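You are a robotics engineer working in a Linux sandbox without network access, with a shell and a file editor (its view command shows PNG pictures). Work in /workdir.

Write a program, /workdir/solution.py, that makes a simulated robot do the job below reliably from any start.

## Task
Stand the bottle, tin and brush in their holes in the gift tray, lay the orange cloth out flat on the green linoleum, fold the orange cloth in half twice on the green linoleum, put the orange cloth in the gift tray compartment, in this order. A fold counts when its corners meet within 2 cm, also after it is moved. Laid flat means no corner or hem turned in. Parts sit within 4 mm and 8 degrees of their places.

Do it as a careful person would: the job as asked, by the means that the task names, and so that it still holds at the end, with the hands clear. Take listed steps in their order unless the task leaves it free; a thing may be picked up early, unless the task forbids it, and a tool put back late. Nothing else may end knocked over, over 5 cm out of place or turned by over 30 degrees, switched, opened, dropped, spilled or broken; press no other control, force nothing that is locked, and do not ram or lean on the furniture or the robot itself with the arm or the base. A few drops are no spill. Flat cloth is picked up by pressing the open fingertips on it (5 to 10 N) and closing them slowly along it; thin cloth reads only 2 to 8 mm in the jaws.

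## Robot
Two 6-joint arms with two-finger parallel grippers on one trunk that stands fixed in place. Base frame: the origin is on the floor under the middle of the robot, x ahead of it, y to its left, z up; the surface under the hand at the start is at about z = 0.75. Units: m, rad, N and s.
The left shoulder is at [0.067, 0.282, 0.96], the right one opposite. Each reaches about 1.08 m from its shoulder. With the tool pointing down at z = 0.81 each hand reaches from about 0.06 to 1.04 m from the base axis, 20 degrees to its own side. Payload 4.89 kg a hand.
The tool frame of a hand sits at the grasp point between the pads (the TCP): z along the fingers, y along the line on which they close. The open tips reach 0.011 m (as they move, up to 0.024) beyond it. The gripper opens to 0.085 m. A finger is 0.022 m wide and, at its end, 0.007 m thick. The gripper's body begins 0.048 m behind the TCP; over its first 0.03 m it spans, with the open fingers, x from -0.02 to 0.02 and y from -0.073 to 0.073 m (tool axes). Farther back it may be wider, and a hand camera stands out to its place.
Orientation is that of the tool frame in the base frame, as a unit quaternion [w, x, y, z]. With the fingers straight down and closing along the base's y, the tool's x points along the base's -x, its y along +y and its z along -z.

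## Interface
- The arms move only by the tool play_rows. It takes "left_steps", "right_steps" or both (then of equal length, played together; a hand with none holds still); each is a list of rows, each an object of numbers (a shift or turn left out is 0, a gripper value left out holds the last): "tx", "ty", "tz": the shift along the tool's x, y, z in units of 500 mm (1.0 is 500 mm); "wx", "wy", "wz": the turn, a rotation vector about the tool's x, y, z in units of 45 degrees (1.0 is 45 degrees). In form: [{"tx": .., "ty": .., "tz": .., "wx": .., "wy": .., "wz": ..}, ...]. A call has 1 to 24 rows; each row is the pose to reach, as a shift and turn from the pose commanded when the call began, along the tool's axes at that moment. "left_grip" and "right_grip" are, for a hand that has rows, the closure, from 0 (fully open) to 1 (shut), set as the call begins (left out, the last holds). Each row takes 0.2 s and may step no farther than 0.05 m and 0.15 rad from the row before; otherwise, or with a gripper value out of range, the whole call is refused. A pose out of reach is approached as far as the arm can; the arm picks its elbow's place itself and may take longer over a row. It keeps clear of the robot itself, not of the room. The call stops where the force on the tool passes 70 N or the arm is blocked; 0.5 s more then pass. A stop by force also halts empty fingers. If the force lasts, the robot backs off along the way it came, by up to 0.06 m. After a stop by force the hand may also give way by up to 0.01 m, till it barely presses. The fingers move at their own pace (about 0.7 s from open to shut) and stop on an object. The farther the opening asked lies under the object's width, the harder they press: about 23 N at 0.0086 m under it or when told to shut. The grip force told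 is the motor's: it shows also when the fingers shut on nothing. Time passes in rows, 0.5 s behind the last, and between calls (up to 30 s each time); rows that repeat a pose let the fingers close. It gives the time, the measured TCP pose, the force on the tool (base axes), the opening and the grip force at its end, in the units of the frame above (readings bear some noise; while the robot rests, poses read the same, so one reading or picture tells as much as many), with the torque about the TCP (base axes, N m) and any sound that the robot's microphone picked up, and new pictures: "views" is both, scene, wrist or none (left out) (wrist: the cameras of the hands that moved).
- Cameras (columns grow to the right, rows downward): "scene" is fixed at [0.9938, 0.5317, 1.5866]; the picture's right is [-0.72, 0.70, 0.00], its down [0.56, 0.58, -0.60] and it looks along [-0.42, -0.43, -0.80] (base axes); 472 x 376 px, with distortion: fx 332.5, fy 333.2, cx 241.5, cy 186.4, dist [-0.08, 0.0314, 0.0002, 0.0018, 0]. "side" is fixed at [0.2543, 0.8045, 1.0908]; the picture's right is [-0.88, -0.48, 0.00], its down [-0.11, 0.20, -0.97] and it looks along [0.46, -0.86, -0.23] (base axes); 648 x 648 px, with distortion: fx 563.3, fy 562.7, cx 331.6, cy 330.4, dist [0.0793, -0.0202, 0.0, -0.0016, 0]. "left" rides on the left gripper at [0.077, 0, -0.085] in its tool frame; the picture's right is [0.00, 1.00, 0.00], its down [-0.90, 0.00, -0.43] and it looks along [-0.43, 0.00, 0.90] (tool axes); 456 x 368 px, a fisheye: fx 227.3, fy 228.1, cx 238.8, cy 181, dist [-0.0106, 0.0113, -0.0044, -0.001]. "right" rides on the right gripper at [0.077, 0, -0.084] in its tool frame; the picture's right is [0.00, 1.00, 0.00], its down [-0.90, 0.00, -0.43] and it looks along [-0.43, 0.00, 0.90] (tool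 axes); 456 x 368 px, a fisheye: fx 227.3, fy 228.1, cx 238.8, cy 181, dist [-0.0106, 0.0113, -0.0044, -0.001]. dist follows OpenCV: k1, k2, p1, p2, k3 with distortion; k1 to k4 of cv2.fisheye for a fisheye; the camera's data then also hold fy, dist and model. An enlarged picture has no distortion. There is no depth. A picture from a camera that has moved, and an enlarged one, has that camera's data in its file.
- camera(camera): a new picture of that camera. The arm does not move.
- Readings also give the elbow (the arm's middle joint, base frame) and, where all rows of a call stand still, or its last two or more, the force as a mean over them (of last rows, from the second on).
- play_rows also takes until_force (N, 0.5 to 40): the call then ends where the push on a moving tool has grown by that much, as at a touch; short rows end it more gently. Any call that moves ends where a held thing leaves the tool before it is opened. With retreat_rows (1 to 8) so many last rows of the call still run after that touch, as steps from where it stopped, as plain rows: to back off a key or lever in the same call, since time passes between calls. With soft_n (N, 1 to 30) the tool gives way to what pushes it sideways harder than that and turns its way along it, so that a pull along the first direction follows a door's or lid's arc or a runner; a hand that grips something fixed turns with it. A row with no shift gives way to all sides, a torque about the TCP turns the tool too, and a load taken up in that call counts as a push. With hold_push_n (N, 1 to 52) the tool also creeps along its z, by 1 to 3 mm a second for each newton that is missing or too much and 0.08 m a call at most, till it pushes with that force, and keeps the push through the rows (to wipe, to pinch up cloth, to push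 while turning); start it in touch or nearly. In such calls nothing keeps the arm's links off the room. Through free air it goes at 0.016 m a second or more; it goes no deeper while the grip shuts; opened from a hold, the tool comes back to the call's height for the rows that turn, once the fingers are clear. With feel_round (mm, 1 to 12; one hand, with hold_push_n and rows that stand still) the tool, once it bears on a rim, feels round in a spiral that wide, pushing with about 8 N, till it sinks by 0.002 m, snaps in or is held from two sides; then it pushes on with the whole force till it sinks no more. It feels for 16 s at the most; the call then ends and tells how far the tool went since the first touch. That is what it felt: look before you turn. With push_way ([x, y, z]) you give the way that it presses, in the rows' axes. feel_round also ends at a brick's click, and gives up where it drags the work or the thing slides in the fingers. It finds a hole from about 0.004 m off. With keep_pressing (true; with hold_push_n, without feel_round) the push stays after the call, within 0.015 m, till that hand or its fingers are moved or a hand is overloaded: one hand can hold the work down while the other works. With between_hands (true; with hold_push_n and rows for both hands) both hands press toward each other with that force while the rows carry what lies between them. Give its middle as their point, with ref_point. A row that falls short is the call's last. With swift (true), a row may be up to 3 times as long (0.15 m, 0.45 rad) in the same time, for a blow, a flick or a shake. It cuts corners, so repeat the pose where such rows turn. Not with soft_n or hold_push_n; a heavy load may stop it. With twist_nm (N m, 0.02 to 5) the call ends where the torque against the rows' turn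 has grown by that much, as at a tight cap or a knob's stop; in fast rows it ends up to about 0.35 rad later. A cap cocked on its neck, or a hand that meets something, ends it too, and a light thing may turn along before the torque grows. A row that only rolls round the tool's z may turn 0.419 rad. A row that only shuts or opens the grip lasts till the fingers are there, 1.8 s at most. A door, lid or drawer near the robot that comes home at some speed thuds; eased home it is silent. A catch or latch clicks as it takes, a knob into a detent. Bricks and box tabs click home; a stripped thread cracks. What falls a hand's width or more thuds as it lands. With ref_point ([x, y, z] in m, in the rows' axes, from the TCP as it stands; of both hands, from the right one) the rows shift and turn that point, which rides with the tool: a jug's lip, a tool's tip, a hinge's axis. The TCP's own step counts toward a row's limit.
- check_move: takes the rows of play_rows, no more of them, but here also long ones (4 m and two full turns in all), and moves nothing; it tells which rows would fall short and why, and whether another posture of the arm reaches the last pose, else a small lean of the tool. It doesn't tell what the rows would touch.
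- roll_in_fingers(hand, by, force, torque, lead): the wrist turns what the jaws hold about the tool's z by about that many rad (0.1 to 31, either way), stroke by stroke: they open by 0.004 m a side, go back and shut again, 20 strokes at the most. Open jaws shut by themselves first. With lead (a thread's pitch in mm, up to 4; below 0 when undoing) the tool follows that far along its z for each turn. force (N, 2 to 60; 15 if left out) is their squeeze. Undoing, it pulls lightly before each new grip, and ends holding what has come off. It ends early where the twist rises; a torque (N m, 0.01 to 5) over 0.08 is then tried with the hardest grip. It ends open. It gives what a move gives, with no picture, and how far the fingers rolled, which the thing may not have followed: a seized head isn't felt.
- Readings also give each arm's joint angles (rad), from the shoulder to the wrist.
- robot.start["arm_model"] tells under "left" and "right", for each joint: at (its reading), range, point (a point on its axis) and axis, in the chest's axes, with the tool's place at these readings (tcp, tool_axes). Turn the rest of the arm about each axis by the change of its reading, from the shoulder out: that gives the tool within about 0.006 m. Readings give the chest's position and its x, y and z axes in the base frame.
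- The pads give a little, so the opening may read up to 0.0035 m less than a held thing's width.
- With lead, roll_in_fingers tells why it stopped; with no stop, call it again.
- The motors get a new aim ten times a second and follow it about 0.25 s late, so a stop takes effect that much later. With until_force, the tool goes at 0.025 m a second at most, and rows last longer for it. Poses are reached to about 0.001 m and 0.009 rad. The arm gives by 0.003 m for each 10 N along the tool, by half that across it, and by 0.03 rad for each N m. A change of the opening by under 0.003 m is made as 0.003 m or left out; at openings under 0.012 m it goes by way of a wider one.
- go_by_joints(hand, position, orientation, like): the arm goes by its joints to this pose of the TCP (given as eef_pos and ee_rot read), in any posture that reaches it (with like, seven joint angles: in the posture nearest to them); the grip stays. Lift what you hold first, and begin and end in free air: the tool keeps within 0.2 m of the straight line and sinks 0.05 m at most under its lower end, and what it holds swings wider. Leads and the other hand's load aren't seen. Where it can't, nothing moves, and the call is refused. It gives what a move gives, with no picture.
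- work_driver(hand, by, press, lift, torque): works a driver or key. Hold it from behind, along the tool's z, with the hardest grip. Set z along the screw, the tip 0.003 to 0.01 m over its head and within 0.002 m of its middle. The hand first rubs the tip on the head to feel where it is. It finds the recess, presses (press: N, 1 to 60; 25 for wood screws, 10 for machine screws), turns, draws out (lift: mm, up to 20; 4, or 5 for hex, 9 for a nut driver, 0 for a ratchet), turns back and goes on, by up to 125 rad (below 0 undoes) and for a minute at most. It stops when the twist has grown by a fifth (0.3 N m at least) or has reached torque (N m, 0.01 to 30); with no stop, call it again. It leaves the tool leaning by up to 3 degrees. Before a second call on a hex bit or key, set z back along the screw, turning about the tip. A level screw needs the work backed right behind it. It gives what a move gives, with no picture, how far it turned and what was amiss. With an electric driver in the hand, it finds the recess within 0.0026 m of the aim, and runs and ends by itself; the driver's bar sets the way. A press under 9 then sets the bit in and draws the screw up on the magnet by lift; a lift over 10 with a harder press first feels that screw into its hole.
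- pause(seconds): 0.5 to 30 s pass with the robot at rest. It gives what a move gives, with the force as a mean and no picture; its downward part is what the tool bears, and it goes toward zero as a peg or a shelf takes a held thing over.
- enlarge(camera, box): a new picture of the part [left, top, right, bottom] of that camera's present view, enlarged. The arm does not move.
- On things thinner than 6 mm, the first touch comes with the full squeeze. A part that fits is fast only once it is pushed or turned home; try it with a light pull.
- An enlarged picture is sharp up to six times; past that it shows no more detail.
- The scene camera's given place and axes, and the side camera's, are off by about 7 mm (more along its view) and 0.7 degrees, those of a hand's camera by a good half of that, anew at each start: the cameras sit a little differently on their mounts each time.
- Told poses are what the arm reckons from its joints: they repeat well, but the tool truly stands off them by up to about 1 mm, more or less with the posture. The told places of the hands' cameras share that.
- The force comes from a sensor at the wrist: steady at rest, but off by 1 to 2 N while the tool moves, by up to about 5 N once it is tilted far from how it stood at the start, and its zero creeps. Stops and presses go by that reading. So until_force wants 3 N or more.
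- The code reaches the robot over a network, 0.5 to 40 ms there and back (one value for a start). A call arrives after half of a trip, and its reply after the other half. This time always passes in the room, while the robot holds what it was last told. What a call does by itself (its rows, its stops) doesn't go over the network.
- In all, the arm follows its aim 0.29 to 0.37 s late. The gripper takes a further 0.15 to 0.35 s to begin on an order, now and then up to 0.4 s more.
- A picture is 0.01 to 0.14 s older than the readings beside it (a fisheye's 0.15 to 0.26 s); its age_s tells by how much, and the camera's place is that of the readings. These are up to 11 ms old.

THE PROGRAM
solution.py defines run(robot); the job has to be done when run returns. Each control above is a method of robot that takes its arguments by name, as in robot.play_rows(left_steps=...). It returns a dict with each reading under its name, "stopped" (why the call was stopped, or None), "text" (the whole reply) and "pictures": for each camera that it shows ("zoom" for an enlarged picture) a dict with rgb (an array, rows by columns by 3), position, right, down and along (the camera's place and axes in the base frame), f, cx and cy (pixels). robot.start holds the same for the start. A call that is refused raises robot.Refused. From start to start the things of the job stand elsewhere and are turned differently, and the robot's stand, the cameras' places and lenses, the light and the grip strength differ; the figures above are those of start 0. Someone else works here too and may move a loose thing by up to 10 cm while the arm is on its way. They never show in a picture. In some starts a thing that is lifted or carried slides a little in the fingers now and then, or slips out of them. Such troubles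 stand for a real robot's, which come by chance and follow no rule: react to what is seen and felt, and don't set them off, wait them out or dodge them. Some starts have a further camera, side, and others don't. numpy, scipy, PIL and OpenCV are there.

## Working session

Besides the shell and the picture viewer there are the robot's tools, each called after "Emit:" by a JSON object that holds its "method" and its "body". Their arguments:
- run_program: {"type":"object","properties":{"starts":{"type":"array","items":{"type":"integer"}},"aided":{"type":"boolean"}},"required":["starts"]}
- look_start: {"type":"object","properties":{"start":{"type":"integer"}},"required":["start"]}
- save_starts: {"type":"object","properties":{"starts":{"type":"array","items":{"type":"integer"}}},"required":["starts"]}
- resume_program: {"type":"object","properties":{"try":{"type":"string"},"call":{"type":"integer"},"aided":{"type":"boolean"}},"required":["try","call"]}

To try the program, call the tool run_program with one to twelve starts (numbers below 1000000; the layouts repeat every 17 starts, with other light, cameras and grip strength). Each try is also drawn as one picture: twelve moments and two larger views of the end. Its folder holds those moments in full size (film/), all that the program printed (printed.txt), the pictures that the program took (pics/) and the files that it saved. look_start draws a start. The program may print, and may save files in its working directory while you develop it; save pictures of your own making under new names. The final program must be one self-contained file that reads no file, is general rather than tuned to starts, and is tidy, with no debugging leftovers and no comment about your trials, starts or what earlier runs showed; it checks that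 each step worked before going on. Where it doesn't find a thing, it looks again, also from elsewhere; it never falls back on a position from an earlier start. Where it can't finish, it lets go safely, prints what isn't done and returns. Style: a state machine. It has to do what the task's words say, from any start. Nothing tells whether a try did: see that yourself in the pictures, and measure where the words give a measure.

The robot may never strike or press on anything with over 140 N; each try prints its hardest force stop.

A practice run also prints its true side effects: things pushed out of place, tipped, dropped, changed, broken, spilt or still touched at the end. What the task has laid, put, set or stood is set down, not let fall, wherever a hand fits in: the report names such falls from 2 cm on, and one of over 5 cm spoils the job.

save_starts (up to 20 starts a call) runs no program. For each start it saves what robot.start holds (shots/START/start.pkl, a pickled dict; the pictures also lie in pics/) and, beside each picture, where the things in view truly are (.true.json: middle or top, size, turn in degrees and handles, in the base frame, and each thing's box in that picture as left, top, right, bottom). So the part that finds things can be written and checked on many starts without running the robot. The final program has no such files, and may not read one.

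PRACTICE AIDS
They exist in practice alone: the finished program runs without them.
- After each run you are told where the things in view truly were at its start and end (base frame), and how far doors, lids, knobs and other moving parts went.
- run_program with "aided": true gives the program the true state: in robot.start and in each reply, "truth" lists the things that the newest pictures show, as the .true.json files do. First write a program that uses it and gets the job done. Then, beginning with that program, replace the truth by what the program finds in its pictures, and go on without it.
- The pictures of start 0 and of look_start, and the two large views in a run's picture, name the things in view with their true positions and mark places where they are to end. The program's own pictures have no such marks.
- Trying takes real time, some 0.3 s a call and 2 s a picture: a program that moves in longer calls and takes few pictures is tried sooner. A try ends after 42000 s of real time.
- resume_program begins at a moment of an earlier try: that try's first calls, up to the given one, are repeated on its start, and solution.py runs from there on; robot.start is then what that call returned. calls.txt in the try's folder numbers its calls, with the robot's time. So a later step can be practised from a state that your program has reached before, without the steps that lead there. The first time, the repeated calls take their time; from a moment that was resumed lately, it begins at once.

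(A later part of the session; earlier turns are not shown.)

```bash
cd /workdir/dev; cat things.py bench.py
```

```text
# ---------------------------------------------------------------- things

LINO = 0.19
CLOTH = 0.28
TRAY_TOP = TABLE + 0.03
TRAY_HALF = (0.1027, 0.1358)
COMPARTMENT = ((0.0, 0.0332), (0.0962, 0.096))
HOLES = {"bottle": ((-0.0695, -0.1004), 0.0179), "tin": ((-0.0077, -0.1), 0.0257),
         "brush": ((0.0648, -0.1), (0.0273, 0.013))}

# Redness, yellowness and brightness over those of the linoleum, and how far each may stray.
COLOURS = {
    "lino": ((0.0, 0.0, -0.05), (0.11, 0.09, 0.5)),
    "oak": ((0.47, 0.19, 0.33), (0.09, 0.09, 0.3)),
    "black": ((0.33, -0.09, -0.6), (0.1, 0.085, 0.42)),
    "glass": ((0.80, 0.52, -0.55), (0.18, 0.28, 0.45)),
    "flank": ((0.80, 0.45, -0.2), (0.16, 0.3, 0.5)),
    "metal": ((0.29, -0.13, 0.15), (0.08, 0.07, 0.5)),
    "lid": ((0.42, 0.58, 0.42), (0.17, 0.28, 0.42)),
    "glare": ((0.26, 0.23, 0.36), (0.08, 0.22, 0.2)),
    "handle": ((0.675, 0.19, 0.33), (0.11, 0.14, 0.38)),
    "seat": ((0.42, 0.09, 0.44), (0.08, 0.07, 0.24)),
    "walnut": ((0.67, 0.2, 0.08), (0.12, 0.15, 0.5)),
    "scrap": ((1.1, -0.03, 0.0), (0.35, 0.14, 0.5)),
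}


def outside(points, size, middle=(0, 0)):
    """How far points lie outside a circle (size: its radius) or a rectangle (size: half of its sides)."""
    d = np.asarray(points) - middle
    if np.isscalar(size):
        return np.linalg.norm(d, axis=-1) - size
    d = np.abs(d) - size
    return np.linalg.norm(np.maximum(d, 0), axis=-1) + np.minimum(d.max(-1), 0)


def rim(size, middle=(0, 0), spacing=0.002):
    """Points on such a circle or rectangle, and the ways that lead out of it there."""
    if np.isscalar(size):
        normals = way(np.linspace(0, 2 * np.pi, int(2 * np.pi * size / spacing), endpoint=False)).T
        return middle + size * normals, normals
    points, normals = [], []
    for n in np.array([[1, 0], [0, 1], [-1, 0], [0, -1]]):
        length = abs(across(n) @ size)
        for t in np.linspace(-0.85, 0.85, int(1.7 * length / spacing)):
            points.append(middle + n * size + across(n) * length * t)
            normals.append(n)
    return np.array(points), np.array(normals, float)


class Pose:
    """Where a thing stands, how it is turned, the level of its foot and, if it has fallen over, how it lies."""

    def __init__(self, xy, yaw=0.0, base=TABLE, fall=None):
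        self.xy, self.yaw, self.base, self.fall = np.array(xy[:2], float), float(yaw), base, fall
        self.axes = np.array([way(yaw), across(way(yaw))])

    def world(self, points):
        return self.xy + np.asarray(points) @ self.axes

    def local(self, points):
        return (np.asarray(points)[..., :2] - self.xy) @ self.axes.T


# What a thing shows from above: (height, colour, size, middle, band of distances from its rim, weight).
LOOKS = {
    "lino": [(0, "lino", (LINO, LINO), (0, 0), (-0.03, 0), 1), (0, "lino", (LINO, LINO), (0, 0), (0, 0.02), -1)],
    "tray": [(0.03, "oak", TRAY_HALF, (0, 0), (-1, 0), 1), (0.03, "oak", TRAY_HALF, (0, 0), (0.003, 0.03), -0.7)],
    "bottle": [(0.089, "black", 0.0105, (0, 0), (-1, -0.002), 0.65), (0.089, "black", 0.0105, (0, 0), (0.003, 0.008), -0.5),
               (0.06, "glass", 0.0175, (0, 0), (-0.006, 0), 0.6)],
    "tin": [(0.03, "lid", 0.02, (0, 0), (-1, -0.001), 1), (0.03, "lid", 0.02, (0, 0), (0.002, 0.012), -0.8)],
    "brush": [(0.038, "handle", (0.03, 0.014), (0, 0), (-1, -0.001), 1),
              (0.038, "handle", (0.03, 0.014), (0, 0), (0.003, 0.012), -0.9)],
    "lying bottle": [(0.026, "flank", (0.012, 0.015), (-0.027, 0), (-1, 0), 0.5),
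                     (0.026, "flank", (0.012, 0.015), (-0.027, 0), (0.004, 0.01), -0.5),
                     (0.026, "flank", (0.005, 0.01), (0.021, 0), (-1, 0), 0.25),
                     (0.022, "black", (0.007, 0.009), (0.041, 0), (-1, 0), 0.35)],
    "lying tin": [(0.04, "lid", (0.005, 0.022), (0, 0), (-1, 0), 0.6), (0.04, "lid", (0.006, 0.022), (0, 0), (0.002, 0.01), -0.6),
                  (0.04, "metal", (0.005, 0.02), (-0.012, 0), (-1, 0), 0.35), (0.04, "metal", (0.002, 0.02), (0.009, 0), (-1, 0), 0.15),
                  (0.04, "metal", (0.002, 0.02), (0.016, 0), (-1, 0), -0.15)],
    "lying brush": [(0.028, "handle", (0.0085, 0.029), (0, 0), (-1, 0), 0.55),
                    (0.028, "handle", (0.0095, 0.03), (0, 0), (0.002, 0.008), -0.6),
                    (0.026, "black", (0.0095, 0.0255), (-0.02, 0), (-1, 0), 0.55)],
    "upturned tin": [(0.03, "metal", 0.023, (0, 0), (-1, 0), 1), (0.03, "metal", 0.024, (0, 0), (0.003, 0.012), -0.8)],
    "upturned brush": [(0.04, "black", (0.011, 0.026), (0, 0), (-1, 0), 0.9),
                       (0.04, "black", (0.012, 0.027), (0, 0), (0.008, 0.016), -0.9),
                       (0.04, "handle", (0.012, 0.027), (0, 0), (0.004, 0.014), -0.6)],
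    "scrap": [(0.025, "scrap", (0.0425, 0.0825), (0, 0), (-1, 0), 1),
              (0.025, "scrap", (0.0425, 0.0825), (0, 0), (0.003, 0.02), -0.7)],
    "chair": [(0.091, "seat", (0.078, 0.05), (0, -0.02), (-1, 0), 0.6),
              (0.091, "seat", (0.078, 0.07), (0, 0), (0.005, 0.02), -0.3),
              (0.222, "walnut", (0.078, 0.01), (0, 0.05), (-1, 0), 0.6),
              (0.222, "walnut", (0.078, 0.01), (0, 0.05), (0.015, 0.03), -0.3)],
}
FALLS = {"bottle": ["lying bottle"], "tin": ["lying tin", "upturned tin"], "brush": ["lying brush", "upturned brush"]}
TURNS = {"lino": [0], "bottle": [0], "tin": [0], "tray": range(0, 180, 4), "brush": range(0, 180, 10),
         "scrap": range(0, 180, 10), "chair": range(0, 360, 10), "upturned tin": [0], "upturned brush": range(0, 180, 10),
         **dict.fromkeys(("lying bottle", "lying tin", "lying brush"), range(0, 360, 10))}


def likeness(pic, colour):
    middle, stray = COLOURS[colour]
    d = (tints(pic["rgb"], 0.6) - pic["lino"] - middle) / stray
    alike = (1 / (1 + np.sum(d ** 4, -1))).astype(np.float32)
    return np.maximum(alike, likeness(pic, "glare") * (pic["rgb"][..., 1] > 215)) if colour in ("lid", "seat") else alike


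def locate(name, pics, centre, half, base=TABLE, cell=0.002):
    """The pose within half of centre at which the pictures best show this thing, and how well (up to about 1)."""
    reach = int(max(norm(size) + norm(middle) + band[1] for _, _, size, middle, band, _ in LOOKS[name]) / cell) + 1
    span = np.asarray(half) + reach * cell
    maps = {}
    for height, colour in {look[:2] for look in LOOKS[name]}:
        plans = [Plan(pic, centre, span, base + height, cell) for pic in pics]
        total = sum(plan.redraw(likeness(pic, colour)) * plan.seen for plan, pic in zip(plans, pics))
        maps[height, colour] = ((total + 0.025) / (sum(plan.seen for plan in plans) + 0.1)).astype(np.float32)
    grid = np.moveaxis(np.mgrid[-reach:reach + 1, -reach:reach + 1], 0, -1) * cell
    best = (-1.0, None)
    for yaw in np.radians(TURNS[name]):
        points, score = Pose((0, 0), yaw).local(grid), 0
        for height, colour, size, middle, band, weight in LOOKS[name]:
            d = outside(points, size, middle)
            kernel = ((band[0] <= d) & (d <= band[1])).astype(np.float32)
            score = score + weight * cv2.matchTemplate(maps[height, colour], kernel / kernel.sum(), cv2.TM_CCORR)
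        row, col = np.unravel_index(np.argmax(score), score.shape)
        if score[row, col] > best[0]:
            best = (float(score[row, col]), Pose(plans[0].place([col + reach, row + reach]), yaw, base))
    return best[1], best[0]


def tray_edges():
    rims = [rim(size, middle, 0.004) for middle, size in (*HOLES.values(), COMPARTMENT)]
    points, normals = rim(TRAY_HALF, spacing=0.004)
    return np.vstack([p for p, _ in rims] + [points]), np.vstack([-n for _, n in rims] + [normals])


# Edges on a thing's top: height, points, the ways in which the picture falls off there, and the tints that fall.
EDGES = {
    "lino": (0, *rim((LINO, LINO), spacing=0.006), (-1, 0, 0)),
    "tray": (0.03, *tray_edges(), (0, 0, 1)),
    "bottle": (0.089, *rim(0.0105, spacing=0.001), (-1, -0.7, 0)),
    "tin": (0.03, *rim(0.02), (0, 1, 0)),
    "brush": (0.035, *rim((0.03, 0.014), spacing=0.0015), (1.5, 0.5, 0)),
}


def fit_edges(name, pic, pose, searches=(0.006, 0.003, 0.0015)):
    """Draws a pose onto the thing's edges in a picture; also gives the share of the edges in view that agree."""
    height, points, normals, mix = EDGES[name]
    image = tints(pic["rgb"], 0.7) @ np.array(mix, np.float32)
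    free, eye = pic["free"].astype(np.float32), pic["position"]
    level, turns, rises = pose.base + height, len(TURNS[name]) > 1, name == "tray"
    for search in np.repeat(searches, 2):
        steps = np.arange(-search - 0.001, search + 0.0011, 0.00025)
        out, edge = normals @ pose.axes, pose.world(points)
        xy = edge[:, None] + out[:, None] * steps[:, None]
        uv = project(pic, np.dstack([xy, np.full(xy.shape[:2], level)])).astype(np.float32)
        profile, seen = [cv2.remap(im, uv[..., 0], uv[..., 1], cv2.INTER_LINEAR) for im in (image, free)]
        fall = (profile[:, :-8] - profile[:, 8:] + profile[:, 2:-6] - profile[:, 6:-2]) / 1.5
        seen = seen.min(1) > 0.99
        gap, strong = steps[np.argmax(fall, 1) + 4], seen & (fall.max(1) > 0.05)
        if strong.sum() < 15:
            return pose, 0.0
        arm = edge - pose.xy
        slope = np.c_[out, turns * (arm[:, 0] * out[:, 1] - arm[:, 1] * out[:, 0]),
                      (rises and search < 0.01) * np.sum((edge - eye[:2]) * out, 1) / (eye[2] - level)]
        move = np.zeros(4)
        for scale in (search, search / 2, search / 4, search / 4):
            weight = strong / (1 + ((gap - slope @ move) / scale) ** 2)
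            move = np.linalg.lstsq(np.vstack([slope * weight[:, None], np.diag([0.1, 0.1, 0.001, 0.3])]),
                                   np.r_[gap * weight, 0, 0, 0, 0.3 * (pose.base + height - level)], rcond=None)[0]
        pose, level = Pose(pose.xy + move[:2], pose.yaw + move[2], pose.base), level + move[3]
    agree, lengthwise = strong & (np.abs(gap - slope @ move) < 0.0012), np.abs(normals[:, 0]) > 0.7
    return pose, min(float(agree[kind].sum() / max(seen[kind].sum(), min(20, 0.5 * kind.sum()))) for kind in (lengthwise, ~lengthwise))


def lino_tint(pic, centre, half):
    """The tints of the largest evenly green patch on the table."""
    plan = Plan(pic, centre, half, TABLE, 0.004)
    tint = plan.redraw(tints(pic["rgb"]))
    green = np.clip(0.1 - tint[..., 0], 0, 0.4) * (tint[..., 1] > -0.05) * plan.seen
    row, col = np.unravel_index(np.argmax(cv2.blur(green.astype(np.float32), (25, 25))), green.shape)
    patch = tint[max(row - 12, 0):row + 13, max(col - 12, 0):col + 13].reshape(-1, 3)
    return np.median(patch, 0)


# The room that a thing takes up: (size, middle, height).
SOLIDS = {
    "bottle": [(0.0175, (0, 0), 0.072), (0.011, (0, 0), 0.089)],
    "tin": [(0.025, (0, 0), 0.03)],
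    "brush": [((0.03, 0.014), (0, 0), 0.04)],
    "lying bottle": [((0.036, 0.0175), (-0.004, 0), 0.035), ((0.0085, 0.011), (0.0405, 0), 0.029)],
    "lying tin": [((0.015, 0.025), (-0.003, 0), 0.05)],
    "lying brush": [((0.02, 0.03), (-0.0115, 0), 0.028)],
    "upturned tin": [(0.025, (0, 0), 0.03)],
    "upturned brush": [((0.014, 0.03), (0, 0), 0.04)],
    "tray": [(TRAY_HALF, (0, 0), 0.03)],
    "stack": [((CLOTH / 4, CLOTH / 4), (0, 0), 0.015)],
    "scrap": [((0.0475, 0.0875), (0, 0), 0.03)],
    "chair": [((0.08, 0.072), (0, 0), 0.095), ((0.08, 0.014), (0, 0.05), 0.255)],
}


def clearance(balls, things):
    """The least gap between balls (x, y, z, radius) and things (name -> pose)."""
    least = 1.0
    for name, pose in things.items():
        for size, middle, height in SOLIDS[pose.fall or name]:
            beside, over = outside(pose.local(balls), size, middle), balls[:, 2] - pose.base - height
            gap = np.where((beside > 0) & (over > 0), np.hypot(beside, over), np.maximum(beside, over))
            least = min(least, float(np.min(gap - balls[:, 3])))
    return least


def skin(name, pose):
    """A thing's foot and top as balls."""
    return np.vstack([np.c_[pose.world(points), np.full(len(points), pose.base + z), np.zeros(len(points))]
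                      for size, middle, height in SOLIDS[pose.fall or name] for z in (0, height)
                      for points in [rim(size, middle, 0.008)[0]]])


def hidden(pic, skins):
    """The picture without the pixels that things with these skins cover above the tray."""
    free = pic["free"].astype(np.uint8)
    for balls in skins:
        pixels = project(pic, np.c_[balls[:, :2], np.maximum(balls[:, 2], TRAY_TOP)])
        cv2.fillConvexPoly(free, cv2.convexHull(np.clip(pixels, -2e4, 2e4).astype(np.int32)), 0)
    return dict(pic, free=free > 0)


class Eyes:
    """Takes pictures, with the hands' cameras put right and the colours measured against the linoleum."""

    def __init__(self, arms):
        self.arms, self.tint = arms, {}
        self.fix = {h: np.zeros(6) for h in HANDS}
        self.mount = {}
        for hand in HANDS:
            pic, rot = arms.robot.start["pictures"][hand], arms.rot(hand)
            self.mount[hand] = dict(pic, position=rot.T @ (pic["position"] - arms.pos(hand)),
                                    **{a: rot.T @ pic[a] for a in AXES})

    def dressed(self, pic, camera):
        pic = dict(pic, lino=self.tint.get(camera), free=np.ones(pic["rgb"].shape[:2], bool))
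        if camera in HANDS:
            pic = remounted(dict(pic, tool=self.arms.rot(camera)), self.fix[camera])
            pic["free"] = free_view(pic, self.arms.pos(camera), pic["tool"], self.arms.opening(camera))
        return pic

    def _take(self, name, **args):
        if self.arms.moved:
            time.sleep(0.3)
        return self.arms.call(name, **args)["pictures"]

    def wide(self, camera):
        return self.dressed(self._take("camera", camera=camera)[camera], camera)

    def close(self, hand, centre, half, z=TABLE):
        """An enlarged picture of a level patch."""
        half = np.broadcast_to(half, 2)
        patch = np.array([at(centre[:2] + half * (i, j), z) for i in (-1, 0, 1) for j in (-1, 0, 1)])
        pixels = project(self.mount[hand], (patch - self.arms.pos(hand)) @ self.arms.rot(hand))
        height, width = self.mount[hand]["rgb"].shape[:2]
        low = np.clip(pixels.min(0), (0.08 * width, 0), (0.7 * width, 0.6 * height))
        high = np.clip(pixels.max(0), low + 60, (0.94 * width, 0.82 * height))
        return self.dressed(self._take("enlarge", camera=hand, box=[int(v) for v in (*low, *high)])["zoom"], hand)


# ---------------------------------------------------------------- the work place

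class Trouble(Exception):
    """A step did not work out."""


class NotSeen(Trouble):
    """A thing is not in the picture."""


class Bench:
    """What stands where, and how the hands get about without touching it."""

    def __init__(self, robot):
        self.arms = Arms(robot)
        self.eyes = Eyes(self.arms)
        self.lino = self.edge = None
        self.things = {}

    def on_lino(self, x, y):
        return self.lino + (x, y)

    def others(self, *names):
        return {name: pose for name, pose in self.things.items() if name not in names}

    def room(self, hand, pos, rot, opening, things):
        """How well a pose keeps clear of things and within reach, in metres up to 0.02."""
        spare = self.arms.spare_reach(hand, pos, rot)
        return min(0.02, 2 * spare, clearance(self.arms.body(hand, pos, rot, opening), things))

    def overhead(self, hand, xy, height, yaw=0.0, opening=FULL_OPENING):
        """A pose with the hand's camera at this height, as nearly over xy as reach and room allow."""
        home = self.arms.homeward(hand, xy)
        options = [(0.1 * short + 0.1 * rise + 0.003 * abs(turn), short, rise, turn) for short in np.arange(0, 0.5, 0.02)
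                   for rise in (0, 0.06, 0.15) for turn in (0, 0.5, -0.5, 1, -1) if abs(yaw + turn) < 2]
        for _, short, rise, turn in sorted(options):
            rot = tool(yaw + turn)
            pos = at(xy + home * short, height + rise) - rot @ self.eyes.mount[hand]["position"]
            if self.arms.spare_reach(hand, pos, rot) > 0.01 and self.room(hand, pos, rot, opening, self.things) > 0.015:
                return pos, rot
        raise Trouble("there is no room to look from")

    def route(self, hand, pos, rot, opening=None, load=None, ignore=()):
        """Stops that take a hand to a pose as low as keeps clear of things; a load (balls in the tool's axes)
        goes round tall things rather than over them."""
        start, turned = self.arms.pos(hand), self.arms.rot(hand)
        things, opening = self.others(*ignore), max(self.arms.opening(hand), opening or 0)

        def gap(p, r):
            least = clearance(self.arms.body(hand, p, r, opening), things)
            return least if load is None else min(least, clearance(placed(load, p, r), things) + 0.008)

        def spare(poses):
            return min(self.arms.spare_reach(hand, *pose) for pose in poses)

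        low, high = sorted((start[2], pos[2]))
        levels = [low] * (load is None) + [high + rise for rise in (0, 0.015, 0.03, 0.05, 0.08, 0.12, 0.18, 0.26)]
        detours = [(0.5, 0, 0.5)]
        if load is not None:
            detours = [(share, side, part) for side in (0, 0.04, -0.04, 0.08, -0.08, 0.13, -0.13)
                       for share in (0.5, 0.15, 0.85) for part in (0.5, 0, 1)]
        aside, turn = at(across(unit((pos - start)[:2])), 0), turn_between(turned, rot)
        for level in levels:
            first, last = (at(start, max(start[2], level)), turned), (at(pos, max(pos[2], level)), rot)
            ends = [(p, max(gap(p, r), 0.002) - 0.002) for p, r in (first, last)]
            for share, side, part in detours:
                via = (first[0] + (last[0] - first[0]) * share + aside * side, turned @ spin(turn * part))
                for _ in range(8):
                    poses = between(first, via) + between(via, last)
                    if spare(poses) > min(0.006, spare([first, last]) - 0.002):
                        break
                    via = (via[0] + at(self.arms.homeward(hand, via[0]), 0) * 0.02, via[1])
                if all(gap(p, r) >= min(0.018, *(least + 0.2 * norm(p - end) for end, least in ends)) for p, r in poses):
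                    return [{hand: leg} for leg in (first, via, last, (pos, rot))]
        raise Trouble(f"there is no free way for the {hand} hand")

    def travel(self, opening=None, **goals):
        """Takes empty hands to their poses, at the same time."""
        if not goals:
            return
        routes = [self.route(hand, *goal, opening) for hand, goal in goals.items()]
        stops = [{h: leg for stop in legs for h, leg in stop.items()} for legs in zip(*routes)]
        self.move(*stops, step=0.08, opening=opening, swift=True)

    def move(self, *stops, **options):
        """A move that nothing is meant to stop."""
        reply = self.arms.go(*stops, **options)
        if reply.get("stopped"):
            raise Trouble("a move was stopped: " + str(reply["stopped"]))
        for hand in set(HANDS) & set(stops[-1]):
            if norm(self.arms.pos(hand) - stops[-1][hand][0]) > 0.012:
                raise Trouble(f"the {hand} hand fell short of its place")

    def lift_off(self, hands, height):
        """Raises hands that may still brush against something."""
        goals = {h: (self.arms.pos(h) + UP * height, None) for h in hands}
        for _ in range(3):
            if not self.arms.go(goals).get("stopped"):
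                break

    def parked(self, hand):
        return at(self.on_lino(-0.2, 0.42 if hand == "left" else -0.3), 1.05), tool()

    def find_lino(self):
        pics = []
        for camera in ("scene", *HANDS):
            pic = self.eyes.wide(camera)
            pic["lino"] = self.eyes.tint[camera] = lino_tint(pic, (0.75, 0.0), (0.25, 0.45))
            pics += [pic] * bool(pic["lino"][0] < -0.08)
        pose, score = locate("lino", pics, (0.75, 0.0), (0.25, 0.4), cell=0.005) if pics else (None, 0)
        if score < 0.2:
            raise Trouble("the linoleum is not to be seen")
        self.lino = pose.xy

    def survey(self):
        """Looks the table over at three turns of the hands, puts their cameras right and notes what stands where."""
        centres = dict(left=self.on_lino(-0.02, 0.24), right=self.on_lino(-0.04, -0.34))
        wide, close = {h: [] for h in HANDS}, {h: [] for h in HANDS}
        self.eyes.fix = {h: np.zeros(6) for h in HANDS}
        first = -1 if yaw_of(self.arms.rot("right")) < 0 else 1
        for yaw, aside, z in ((1.3 * first, 0.06, 1.09), (0, -0.08, 1.14), (-1.3 * first, 0.0, 1.07)):
            self.travel(FULL_OPENING, left=(at(centres["left"] + (0, aside / 2), z - 0.07), tool(yaw)),
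                        right=(at(centres["right"] + (0, aside), z), tool(yaw)))
            for hand in HANDS:
                wide[hand].append(self.eyes.wide(hand))
                close[hand].append(self.eyes.close(hand, centres[hand], 0.18))
        for hand in HANDS:
            self.eyes.fix[hand], marks = mount_error(close[hand], centres[hand], 0.2)
            if marks < 25:
                raise Trouble(f"the {hand} camera shows too few marks on the table")
            self.eyes.tint[hand] = np.median([lino_tint(pic, self.lino, 0.17) for pic in wide[hand]], 0)
            wide[hand] = [dict(remounted(pic, self.eyes.fix[hand]), lino=self.eyes.tint[hand]) for pic in wide[hand]]
        self.lino = np.median([fit_edges("lino", pic, Pose(self.lino), (0.04, 0.015, 0.004))[0].xy for pic in wide["left"]], 0)
        for name, pics in (("chair", wide["right"]), ("scrap", wide["right"])):
            pose, score = locate(name, pics, self.on_lino(0.05, -0.55), (0.3, 0.3), cell=0.005)
            if score > 0.3:
                self.things[name] = pose
        for name in ("tray", *HOLES):
            self.spot(name, wide["right"], self.on_lino(0.05, -0.3), (0.27, 0.4))

    def spot(self, name, pics, centre, half, base=TABLE, least=0.4):
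        """Notes a thing's pose, standing or fallen, if the pictures show it."""
        if name == "tray":
            pose, _ = locate(name, pics, centre, half, cell=0.005)
            pose, score = max((fit_edges(name, pic, Pose(pose.xy, pose.yaw + flip), (0.015, 0.007, 0.003))
                               for pic in pics for flip in (0, np.pi)), key=lambda fit: fit[1])
        else:
            off_table = max(0, self.lino[0] - LINO - 0.02 - centre[0] + np.ravel(half)[0]) * AHEAD / 2
            field = (centre + off_table, np.maximum(half - off_table, 0.01), base, 0.001 if np.max(half) < 0.05 else 0.002)
            pose, score = locate(name, pics, *field)
            for fall in FALLS[name] * (score < 0.7):
                fallen, fit = locate(fall, pics, *field)
                if fit > max(score + 0.05, 0.5):
                    pose, score = Pose(fallen.xy, fallen.yaw, base, fall), fit - 0.05
        if score > least:
            self.things[name] = pose
        return score > least

    def seek(self, name, views=1):
        """Looks for a thing from one place after another, beginning where it was last seen; from so many at least."""
        places = [self.on_lino(x, y) for x, y in ((-0.08, -0.3), (0.1, -0.2), (-0.08, -0.1), (0.08, -0.45), (-0.1, -0.5), (0, 0.1))]
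        if name in self.things:
            places.insert(0, self.things[name].xy - (0.04, 0))
        pics = []
        for xy in places:
            self.travel(FULL_OPENING, right=self.overhead("right", xy, 1.14), left=self.parked("left"))
            pics.append(self.eyes.wide("right"))
            if len(pics) >= views and self.spot(name, pics[-views:], np.mean(places[len(pics) - views:len(pics)], 0), 0.25):
                return
        raise Trouble(f"the {name} is not to be seen")

    def find_edge(self):
        """Measures where the table ends in front of the linoleum."""
        centre, half = self.on_lino(-LINO - 0.04, 0.04), (0.06, 0.12)
        self.travel(FULL_OPENING, left=self.overhead("left", centre + (0.04, 0), 1.05), right=self.parked("right"))
        pic = self.eyes.close("left", centre, half)
        plan = Plan(pic, centre, half, TABLE, 0.0005)
        image = plan.redraw(tints(pic["rgb"], 0.7)) @ np.array([2, 2, 1], np.float32)
        rise, x = np.abs(np.median(image[6:] - image[:-6], 1)), plan.xy[3:-3, 0, 0]
        rise[x > self.lino[0] - LINO - 0.007] = 0
        if rise.max() < 0.08:
            raise Trouble("the table's edge is not to be seen")
        self.edge = float(x[(rise > 0.6 * rise.max()) & (rise == ndimage.maximum_filter1d(rise, 13))].max())
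```

```bash
cd /workdir/dev; cat parts.py clothvis.py
```

```text
# ---------------------------------------------------------------- the tray and its parts

# Height, depth of the hole, height of the finger tips in the grasp, and the grasps: (turn against the thing, width).
PARTS = {
    "bottle": dict(height=0.089, depth=0.022, tips=0.030, grasps=[(0, 0.035)]),
    "tin": dict(height=0.03, depth=0.012, tips=0.016, grasps=[(0, 0.05)]),
    "brush": dict(height=0.04, depth=0.018, tips=0.024, grasps=[(0, 0.028), (np.pi / 2, 0.06)]),
}
# Of a fallen part: its width, the height at which the pads take it, and the turns after which it lies the same.
FALLEN = {
    "lying bottle": (0.035, 0.0175, [0]), "lying tin": (0.05, 0.025, [0]), "lying brush": (0.06, 0.017, [0]),
    "upturned tin": (0.05, 0.016, range(0, 360, 30)), "upturned brush": (0.06, 0.016, [0, 180]),
}
TRAY_FLOOR = TABLE + 0.005
HOVER = 0.014

Grasp = namedtuple("Grasp", "name turn width pitch")


class Tray:
    """Stands the parts in the gift tray and slides it about, all with the right hand."""

    def __init__(self, bench):
        self.bench, self.arms, self.eyes, self.things = bench, bench.arms, bench.eyes, bench.things
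        self.filled = []
        self.grasp = self.load = None
        self.shifted = np.zeros(2)

    def seat(self, name, tray=None):
        tray = tray or self.things["tray"]
        return Pose(tray.world(HOLES[name][0]), tray.yaw, TRAY_TOP - PARTS[name]["depth"])

    def next_part(self):
        return next((name for name in PARTS if name not in self.filled), None)

    def _note(self, tray):
        self.things.update({name: self.seat(name, tray) for name in self.filled}, tray=tray)

    def sight(self, pic):
        """Takes the tray's pose anew from a picture, if it is still about where it was."""
        skins = [skin(name, self.things[name]) for name in self.filled]
        if self.grasp:
            skins.append(placed(self.load, self.arms.pos("right"), self.arms.rot("right")))
        pose, score = fit_edges("tray", hidden(pic, skins), self.things["tray"], (0.008, 0.004, 0.002))
        if score > 0.42:
            self._note(pose)
        return score > 0.42

    def find(self):
        if "tray" not in self.things or not self.sight(self.eyes.wide("right")):
            self.bench.seek("tray")
            self._note(self.things["tray"])

    # ---- parts

    def _level(self, name, xy):
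        """The level on which a part at this place stands."""
        local = self.things["tray"].local(xy)
        if norm(local - HOLES[name][0]) < 0.005:
            return self.seat(name).base
        if outside(local, COMPARTMENT[1], COMPARTMENT[0]) < 0:
            return TRAY_FLOOR
        return TRAY_TOP if outside(local, TRAY_HALF) < 0 else TABLE

    def measure(self, name):
        """Looks straight down on a part for its exact pose."""
        bench = self.bench
        if name not in self.things:
            bench.seek(name)
        for misses in range(5):
            guess, top = self.things[name], PARTS[name]["height"]
            guess.base = self._level(name, guess.xy)
            yaw = yaw_of(self.arms.rot("right")) if guess.fall or guess.base != TABLE else self._plan(name)[1]
            bench.travel(FULL_OPENING, right=bench.overhead("right", guess.xy, guess.base + top + 0.18, np.clip(yaw, -1.5, 1.5)))
            pic = self.eyes.close("right", guess.xy, 0.075 if guess.fall else 0.055, guess.base + top)
            if bench.spot(name, [pic], guess.xy, 0.025, guess.base, 0.3):
                pose, score = self.things[name], 1
                if not pose.fall:
                    pose, score = fit_edges(name, pic, pose, (0.003, 0.0015))
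                self.things[name] = pose
                if score > 0.42 and self._level(name, pose.xy) == guess.base and norm(pose.xy - guess.xy) < 0.022:
                    return pose
                if misses < 2:
                    continue
            if misses > 1 or not bench.spot(name, [self.eyes.wide("right")], guess.xy, 0.15):
                bench.seek(name, 3 if misses > 1 else 1)
        raise Trouble(f"the {name} does not show clearly")

    @staticmethod
    def _hold(grasp, pose, yaw):
        """The tool's pose in a grasp of the part."""
        rot = tool(yaw, grasp.pitch)
        pad = at(pose.xy, pose.base + PARTS[grasp.name]["tips"] + 0.007 + 0.009 * abs(grasp.pitch))
        return pad - rot[:, 2] * (tip_reach(grasp.width) - 0.007), rot

    def _best_yaw(self, grasp, pose, spare, things):
        yaws = np.arange(-1.8, 1.81, 0.3)
        if grasp.name == "brush":
            yaws = [y for y in wrap(pose.yaw + grasp.turn + np.array([0, np.pi])) if abs(y) < 2.2]

        def worth(yaw):
            pos, rot = self._hold(grasp, pose, yaw)
            reach = self.arms.spare_reach("right", pos + UP * 0.05, rot)
            return min(self.bench.room("right", pos, rot, grasp.width + spare, things), 2 * reach) - 0.001 * abs(yaw)

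        return max((worth(yaw), yaw) for yaw in yaws)

    def _around(self, name):
        """The things that may be in the way of taking a part."""
        return self.bench.others(name, *["tray"] * (self.things[name].base != TABLE))

    def _plan(self, name):
        """The roomiest grasp for taking a part and setting it in, and the tool's yaw at the part."""
        pose, around, plans = self.things[name], self._around(name), []
        for pitch in (0, 0.15, -0.15, 0.3, 0.45):
            for rank, (turn, width) in enumerate(PARTS[name]["grasps"]):
                grasp = Grasp(name, turn, width, pitch)
                take = self._best_yaw(grasp, pose, 0.024, around)
                give = self._best_yaw(grasp, self.seat(name), 0.012, self.bench.others(name, "tray"))
                plans.append((min(take[0], give[0]) - 0.02 * abs(pitch) - 0.004 * rank, grasp, take[1]))
            if max(plans)[0] > 0.011:
                break
        return max(plans)[1:]

    def take(self, name):
        grasp, yaw = self._plan(name)
        self._seize(grasp, *self._hold(grasp, self.things[name], yaw))

    def _seize(self, grasp, pos, rot):
        """Comes down on a part, if it is still there, and closes the fingers on it."""
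        arms, name, pose = self.arms, grasp.name, self.things[grasp.name]
        balls = skin(name, pose)
        above = at(pos, balls[:, 2].max() + 0.015 + tip_reach(grasp.width))
        self.bench.travel(min(grasp.width + 0.024, FULL_OPENING), right=(above, rot))
        still, score = locate(pose.fall or name, [self.eyes.wide("right")], pose.xy, 0.025, pose.base, 0.001)
        if score < 0.26 or norm(still.xy - pose.xy) > (0.022 if name == "brush" or pose.fall else 0.007):
            raise Trouble(f"the {name} has been moved")
        self.bench.move(dict(right=(pos, rot)), step=0.02, until_force=6)
        arms.grip(["right"], grasp.width - 0.012)
        if abs(arms.opening("right") - grasp.width) > 0.005:
            raise Trouble(f"the {name} is not in the fingers")
        self.grasp, self.load = grasp, np.c_[(balls[:, :3] - arms.pos("right")) @ arms.rot("right"), balls[:, 3]]

    def turn_over(self, name):
        """Takes a fallen part with a leaning hand, turns it a quarter turn toward standing and sets it down."""
        pose, options = self.things[name], []
        width, pad, turns = FALLEN[pose.fall]
        for turn in np.radians(turns):
            for pitch in (-0.8, -0.95, -1.1, 0.75, 0.6, 0.45):
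                yaw = wrap(pose.yaw + turn + np.pi * (pitch > 0))
                rot = tool(yaw, pitch)
                pos = at(pose.xy, pose.base + pad) - rot[:, 2] * (tip_reach(width) - 0.007)
                room = min(self.bench.room("right", pos, rot, width + 0.024, self._around(name)),
                           2 * self.arms.spare_reach("right", pos + UP * 0.05, rot), 0.01)
                options.append((room - 0.01 * abs(abs(pitch) - 0.8) - 0.001 * abs(yaw) - (abs(yaw) > 2.3), pitch, yaw, pos))
        _, pitch, yaw, pos = max(options, key=lambda option: option[0])
        self._seize(Grasp(name, 0, width, pitch), pos, tool(yaw, pitch))
        self.bench.move(dict(right=(pos + UP * 0.05, None)), step=0.025)
        self._put_down([tool(yaw, pitch - np.sign(pitch) * np.pi / 2) for yaw in (-1.5, -1, -0.5, 0, 0.5, 1, 1.5)])

    def _carry(self, pos, rot):
        self.bench.move(*self.bench.route("right", pos, rot, load=self.load, ignore=[self.grasp.name]), step=0.025)

    def set_in(self):
        """Carries the part in the fingers to its hole and lowers it in."""
        grasp, name = self.grasp, self.grasp.name
        for _ in range(3):
            before = self.things["tray"]
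            yaw = self._best_yaw(grasp, self.seat(name), 0.012, self.bench.others(name, "tray"))[1]
            pos, rot = self._hold(grasp, self.seat(name), yaw)
            self._carry(pos + UP * (PARTS[name]["depth"] + HOVER), rot)
            if not self.sight(self.eyes.wide("right")):
                break
            if norm(self.things["tray"].xy - before.xy) < 0.01:
                self.sight(self.eyes.close("right", self.seat(name).xy, 0.09, TRAY_TOP))
                yaw += (self.things["tray"].yaw - before.yaw) * (name == "brush")
                return self._sink(name, *self._hold(grasp, self.seat(name), yaw))
        raise Trouble("the tray is no longer where it was")

    def _sink(self, name, pos, rot):
        arms, depth = self.arms, PARTS[name]["depth"]
        self.bench.move(dict(right=(pos + UP * (depth + HOVER), rot)), step=0.02)
        arms.go(dict(right=(pos - UP * 0.01, rot)), step=0.004, until_force=4)
        touch = arms.pos("right")[2]
        if touch > pos[2] + 0.7 * depth:
            arms.grip(["right"], None, 3, hold_push_n=9, feel_round=5, push_way=[float(v) for v in rot.T @ -UP])
            if arms.pos("right")[2] > max(pos[2] + 0.7 * depth, touch - 0.005):
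                raise Trouble(f"the {name} does not go into its hole")
        self._leave(self.seat(name))

    def _leave(self, pose):
        """Opens the fingers on the part, which now has this pose, and lifts them clear of it."""
        arms, name, width, self.grasp = self.arms, self.grasp.name, self.grasp.width, None
        arms.grip(["right"], width + 0.012)
        self.things[name] = pose
        self.bench.lift_off(["right"], pose.base + PARTS[name]["height"] + 0.02 - arms.tips("right")[2])

    def _put_down(self, rots):
        """Sets the part in the fingers down in the nearest free place on the table, at one of these orientations."""
        arms, grasp, things = self.arms, self.grasp, self.bench.others(self.grasp.name)
        here, options = placed(self.load, arms.pos("right"), arms.rot("right"))[:, :2].mean(0), []
        for rot in rots:
            balls = placed(self.load, 0, rot)
            for shift in lattice([(-0.16, 0.16)] * 2, 0.033):
                pos = at(here + shift - balls[:, :2].mean(0), TABLE - balls[:, 2].min())
                room = min(self.bench.room("right", pos, rot, grasp.width + 0.024, things),
                           clearance(balls + (*pos, 0), things) - 0.015, here[0] + shift[0] - self.bench.edge - 0.05,
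                           2 * arms.spare_reach("right", pos + UP * 0.06, rot))
                worth = room - 0.02 * norm(shift) - 0.001 * norm(turn_between(arms.rot("right"), rot))
                options.append((worth, here + shift, pos, rot))
        _, xy, pos, rot = max(options, key=lambda option: option[0])
        self._carry(pos + UP * 0.025, rot)
        arms.go(dict(right=(pos - UP * 0.008, rot)), step=0.005, until_force=4)
        self._leave(Pose(xy))

    def let_go(self):
        """Puts down a part that is still in the fingers."""
        arms, grasp = self.arms, self.grasp
        if not grasp:
            return
        balls = placed(self.load, arms.pos("right"), arms.rot("right"))
        if arms.opening("right") < grasp.width - 0.006:
            self.things[grasp.name], self.grasp = Pose(balls[:, :2].mean(0)), None
            return
        self.bench.lift_off(["right"], max(0, TRAY_TOP + HOVER - balls[:, 2].min()))
        if self.bench.spot("tray", [self.eyes.wide("right")], self.things["tray"].xy, 0.14):
            self._note(self.things["tray"])
        self._put_down([arms.rot("right")])

    def stands(self, name):
        """Looks whether the part stands in its hole."""
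        pose = self.measure(name)
        self.filled = [other for other in self.filled if other != name] + [name]
        self.find()
        seat = self.seat(name)
        if pose.fall or norm(pose.xy - seat.xy) > 0.004 or name == "brush" and abs(wrap(pose.yaw - seat.yaw, np.pi)) > 0.12:
            self.filled.remove(name)
            self.things[name] = pose
        return name in self.filled

    # ---- sliding the tray

    def solids(self, tray):
        """The tray at a pose, and the parts that stand in it."""
        return dict({name: self.seat(name, tray) for name in self.filled}, tray=tray)

    def lack_of_reach(self, tray, middles):
        return max(0, 0.012 - min(self.arms.spare_reach("right", at(tray.world(m), 0.85), tool()) for m in middles))

    def free_shift(self, fault):
        """The shortest free slide after which the tray's pose has no fault; failing that, the one with the least."""
        tray, things = self.things["tray"], self.bench.others("tray", *self.filled)
        rim_balls = skin("tray", tray)[::2]
        need = min(0.015, clearance(rim_balls, things) - 0.002)
        best = (fault(tray), np.zeros(2))
        for angle in np.radians(range(0, 360, 10)):
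            for length in np.arange(0.01, 0.26, 0.01):
                shift = way(angle) * length
                balls = rim_balls + (*shift, 0, 0)
                if 0.05 * length > best[0] or clearance(balls, things) < need or balls[:, 0].min() < self.bench.lino[0] - LINO:
                    break
                best = min(best, (fault(Pose(tray.xy + shift, tray.yaw)) + 0.05 * length, shift), key=lambda option: option[0])
        return best[1]

    def slide(self, shift):
        """Takes the tray by a wall of its compartment and slides it over the table."""
        arms, tray, opening = self.arms, self.things["tray"], 0.034
        points, normals = rim(np.add(COMPARTMENT[1], 0.003), COMPARTMENT[0], 0.02)
        options = []
        for point, normal in zip(points, normals):
            if normal[1] >= 0 and abs(across(normal) @ (point - COMPARTMENT[0])) < 0.07:
                for pitch in (0, 0.25, -0.25):
                    rot, xy = tool(wrap(heading(normal @ tray.axes) - np.pi / 2, np.pi), pitch), tray.world(point)
                    pos = at(xy, TABLE + 0.016) - rot[:, 2] * tip_reach(0)
                    room = min(self.bench.room("right", pos + UP * 0.04, rot, opening, {}),
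                               self.bench.room("right", pos, rot, opening, self.bench.others("tray")),
                               self.bench.room("right", pos + at(shift, 0), rot, opening, self.bench.others("tray", *self.filled)))
                    lever = abs(across(unit(shift)) @ (xy - tray.xy))
                    options.append((room - 0.1 * lever - 0.01 * abs(pitch), len(options), point, rot))
        point, rot = max(options)[2:]
        wall = lambda z: (at(self.things["tray"].world(point), z) - rot[:, 2] * tip_reach(0), rot)
        self.bench.travel(FULL_OPENING, right=self.bench.overhead("right", tray.xy, 1.05, np.clip(yaw_of(rot), -1.5, 1.5)),
                          left=self.bench.parked("left"))
        self.find()
        self.bench.travel(opening, right=wall(TRAY_TOP + 0.05))
        if not self.sight(self.eyes.wide("right")) or norm(self.things["tray"].xy - tray.xy) > 0.012:
            raise Trouble("the tray is no longer where it was")
        tray = self.things["tray"]
        self.bench.move(dict(right=wall(TRAY_TOP + 0.008)))
        self.bench.move(dict(right=wall(TABLE + 0.016)), step=0.01, until_force=8)
        arms.grip(["right"], 0)
        if not 0.002 < arms.opening("right") < 0.011:
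            raise Trouble("the tray's wall is not in the fingers")
        start = arms.pos("right")
        arms.go(dict(right=(start + at(shift, 0), None)), step=0.014)
        went = (arms.pos("right") - start)[:2]
        self._note(Pose(tray.xy + went, tray.yaw))
        self.shifted += went
        arms.grip(["right"], 0.026)
        self.bench.lift_off(["right"], 0.08)
        self.find()
        self.shifted += self.things["tray"].xy - tray.xy - went


# ---------------------------------------------------------------- seeing the cloth

Hold = namedtuple("Hold", "xy inward flaw")


def fit_line(points):
    middle = points.mean(0)
    direction = np.linalg.svd(points - middle, full_matrices=False)[2][0]
    return middle, direction * np.sign(direction @ (points[-1] - points[0]))


def cloth_mask(plan, pic, lino, tray):
    """The largest orange patch of a plan; on the linoleum a paler tint will do than over the wooden tray."""
    red, yellow, bright = np.moveaxis(plan.redraw(tints(pic["rgb"])) - pic["lino"], -1, 0)
    on_lino = outside(plan.xy, (LINO, LINO), lino) < -0.004
    oak = np.minimum(*(outside(tray.local(plan.crossings(z)), TRAY_HALF) for z in (TABLE, TRAY_TOP))) < 0.008
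    least = np.where(oak, np.where(bright > -0.05, 0.88, 1.25), np.where(on_lino, 0.62, 0.88))
    warm = (red + yellow > least) & (yellow > 0.15) & plan.seen
    labels, count = ndimage.label(ndimage.binary_opening(warm))
    orange = ndimage.sum((red > 0.62) & (yellow > 0.45) & (bright > -0.35), labels, np.arange(count + 1))
    orange[0] = 0
    disc = cv2.getStructuringElement(cv2.MORPH_ELLIPSE, (2 * int(0.006 / plan.cell) + 1,) * 2)
    mask = cv2.morphologyEx((labels == np.argmax(orange)).astype(np.uint8), cv2.MORPH_CLOSE, disc)
    return ndimage.binary_fill_holes(mask) & (orange.max() * plan.cell ** 2 > 0.002)


class Corner:
    """A place where the cloth's outline turns sharply; its hems are the two ways along the outline."""

    def __init__(self, sheet, index):
        self.index, runs = index, [sheet.straight_run(index, sense) for sense in (1, -1)]
        (a, u), (b, v) = [fit_line(sheet.stretch(index, sense * 3, sense * min(run, 34))) for sense, run in zip((1, -1), runs)]
        tip = a + u * np.linalg.lstsq(np.c_[u, -v], b - a, rcond=None)[0][0]
        self.blunt = float(np.linalg.norm(sheet.line - tip, axis=1).min())
        self.xy = tip if self.blunt < 0.004 else sheet.line[index]
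        self.hems, self.inward, self.run = (u, v), unit(u + v), min(runs) / 1000
        self.angle = float(np.arccos(np.clip(u @ v, -1, 1)))
        patch = self.xy + lattice([(0.003, 0.03)] * 2, 0.002) @ np.array([u, v])
        self.shading = float(np.std(sheet.plan.sample(sheet.bright, patch)))
        self.flaw = (abs(self.angle - np.pi / 2) / 0.25 + max(0, self.blunt - 0.002) / 0.0015
                     + self.shading / 0.08 + max(0, 0.05 - self.run) / 0.02)


class Sheet:
    """The cloth as a picture shows it: its outline in steps of a millimetre, with the cloth on its left, and the
    quadrangle nearest to that, with its sides, what is cut off its corners and how far the outline bulges from it."""

    def __init__(self, pic, centre, half, z, lino, tray):
        self.plan = plan = Plan(pic, centre, half, z)
        self.mask = cloth_mask(plan, pic, lino, tray)
        self.area = float(self.mask.sum()) * plan.cell ** 2
        if not self.area:
            raise NotSeen("the cloth is not in the picture")
        self.bright = plan.redraw(tints(pic["rgb"], 1.5)[..., 2])
        border = max(cv2.findContours(self.mask.astype(np.uint8), cv2.RETR_EXTERNAL, cv2.CHAIN_APPROX_NONE)[0], key=len)
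        line = ndimage.gaussian_filter1d(plan.place(border[:, 0]), 1.0, axis=0, mode="wrap")
        if np.sum(line[:, 0] * np.roll(line[:, 1], -1) - line[:, 1] * np.roll(line[:, 0], -1)) < 0:
            line = line[::-1]
        line = np.vstack([line, line[:1]])
        run = np.r_[0, np.cumsum(np.linalg.norm(np.diff(line, axis=0), axis=1))]
        self.line = np.stack([np.interp(np.arange(0, run[-1], 0.001), run, line[:, k]) for k in (0, 1)], -1)
        self.middle = plan.xy[self.mask].mean(0)
        self.hidden = plan.sample(ndimage.minimum_filter(plan.seen, 9, mode="constant"), self.line) < 0.5
        ahead, behind = np.roll(self.line, -12, 0) - self.line, self.line - np.roll(self.line, 12, 0)
        turn = np.arctan2(behind[:, 0] * ahead[:, 1] - behind[:, 1] * ahead[:, 0], np.sum(ahead * behind, 1))
        sharp = (turn > 0.6) & (turn == ndimage.maximum_filter1d(turn, 21, mode="wrap")) & ~self.hidden
        self.corners = [Corner(self, int(i)) for i in np.flatnonzero(sharp)]
        self.quad = self._quad()
        sides = np.roll(self.quad, -1, 0) - self.quad
        self.sides = np.linalg.norm(sides, axis=1)
        self.cuts = np.array([np.linalg.norm(self.line - xy, axis=1).min() for xy in self.quad])
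        self.bulge = np.abs(np.min([(self.line - xy) @ across(unit(side)) for xy, side in zip(self.quad, sides)], 0)).max()

    def stretch(self, index, first, last):
        """A piece of the outline, counted from index."""
        return self.line[(index + np.arange(first, last, np.sign(last - first))) % len(self.line)]

    def straight_run(self, index, sense):
        """For how many millimetres from index on the outline stays near a straight chord."""
        best = 8
        for count in range(12, min(300, len(self.line) // 2), 4):
            part = self.stretch(index, 3 * sense, count * sense)
            if np.abs((part - part[0]) @ across(unit(part[-1] - part[0]))).max() > 0.002 + count * 2.7e-5:
                break
            best = count
        return best

    def _quad(self):
        """Where the sides of a four-sided outline would meet, against the clock from the near right corner."""
        box = cv2.boxPoints(cv2.minAreaRect(self.line.astype(np.float32) * 1000)) / 1000
        box = box[np.argsort([heading(p - box.mean(0)) for p in box])]
        corners = []
        for k, point in enumerate(box):
            ways, offsets = [unit(box[(k + sense) % 4] - point) for sense in (1, -1)], []
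            for u, v in (ways, ways[::-1]):
                along, deep = (self.line - point) @ u, (self.line - point) @ v
                near = deep[(0.018 < along) & (along < 0.07) & (deep < 0.04)]
                offsets.append(v * (np.median(near) if len(near) else 0.04))
            corners.append(point + sum(offsets))
        return np.array(corners)

    def is_open(self):
        """Whether the cloth lies as a square, though a corner or hem may be turned in."""
        return self.area > 0.84 * CLOTH ** 2 and self.sides.min() > CLOTH - 0.04 and self.sides.max() < CLOTH + 0.012

    def is_flat(self):
        return (self.is_open() and self.area > 0.94 * CLOTH ** 2 and self.sides.min() > CLOTH - 0.014
                and self.cuts.max() < 0.009 and self.bulge < 0.009 and not self.hidden.any())

    def is_folded(self, length, width, play=0.0):
        """Whether the outline is that of a rectangle whose layers cover one another."""
        sides = np.sort(self.sides)
        fits = lambda two, size: size - 0.018 - play < two[0] and two[1] < size + 0.009 + play
        return fits(sides[:2], width) and fits(sides[2:], length) and self.area > 0.86 * (length - play) * (width - play)

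    def corner_near(self, xy, out):
        """The place of a corner near xy whose hems run along x and y and face the ways that the signs of out give."""
        along = np.roll(self.line, -4, 0) - np.roll(self.line, 4, 0)
        outward, corner = -across(along.T).T / 0.008 * out, np.array(xy)
        for reach in (0.08, 0.045):
            near = ~self.hidden & (np.linalg.norm(self.line - corner, axis=1) < reach)
            for axis in (0, 1):
                hem = self.line[near & (outward[:, axis] > 0.88), axis]
                if len(hem) > 12:
                    corner[axis] = np.median(hem)
        return corner

    def holds(self):
        """Places at which to take hold: the corners and, as a last choice, other outermost points of the outline."""
        holds = [Hold(c.xy, c.inward, min(c.flaw, 5)) for c in self.corners]
        hull = cv2.convexHull(self.line.astype(np.float32) * 1000)
        for index in range(0, len(self.line), 25):
            xy, along = fit_line(self.stretch(index, -14, 15))
            outermost = cv2.pointPolygonTest(hull, tuple(xy * 1000), True) < 6
            if outermost and not self.hidden[index] and all(norm(xy - hold.xy) > 0.02 for hold in holds):
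                holds.append(Hold(self.line[index], across(along), 7))
        return holds

    def hems(self):
        """Hems that lie out between two clean corners, the best first; of each the corner to the left comes first."""
        hems = []
        for left in self.corners:
            for right in self.corners:
                span = left.xy - right.xy
                facing = min(max(u @ unit(span) for u in right.hems), max(-u @ unit(span) for u in left.hems))
                doubt = max(left.flaw, right.flaw) + (CLOTH - norm(span)) / 0.02
                if CLOTH - 0.05 < norm(span) < CLOTH + 0.015 and span[1] > 0.6 * norm(span) and facing > 0.9 and doubt < 4:
                    hems.append((doubt - 5 * (left.xy + right.xy)[0], len(hems), left, right))
        return [hem[2:] for hem in sorted(hems)]
```

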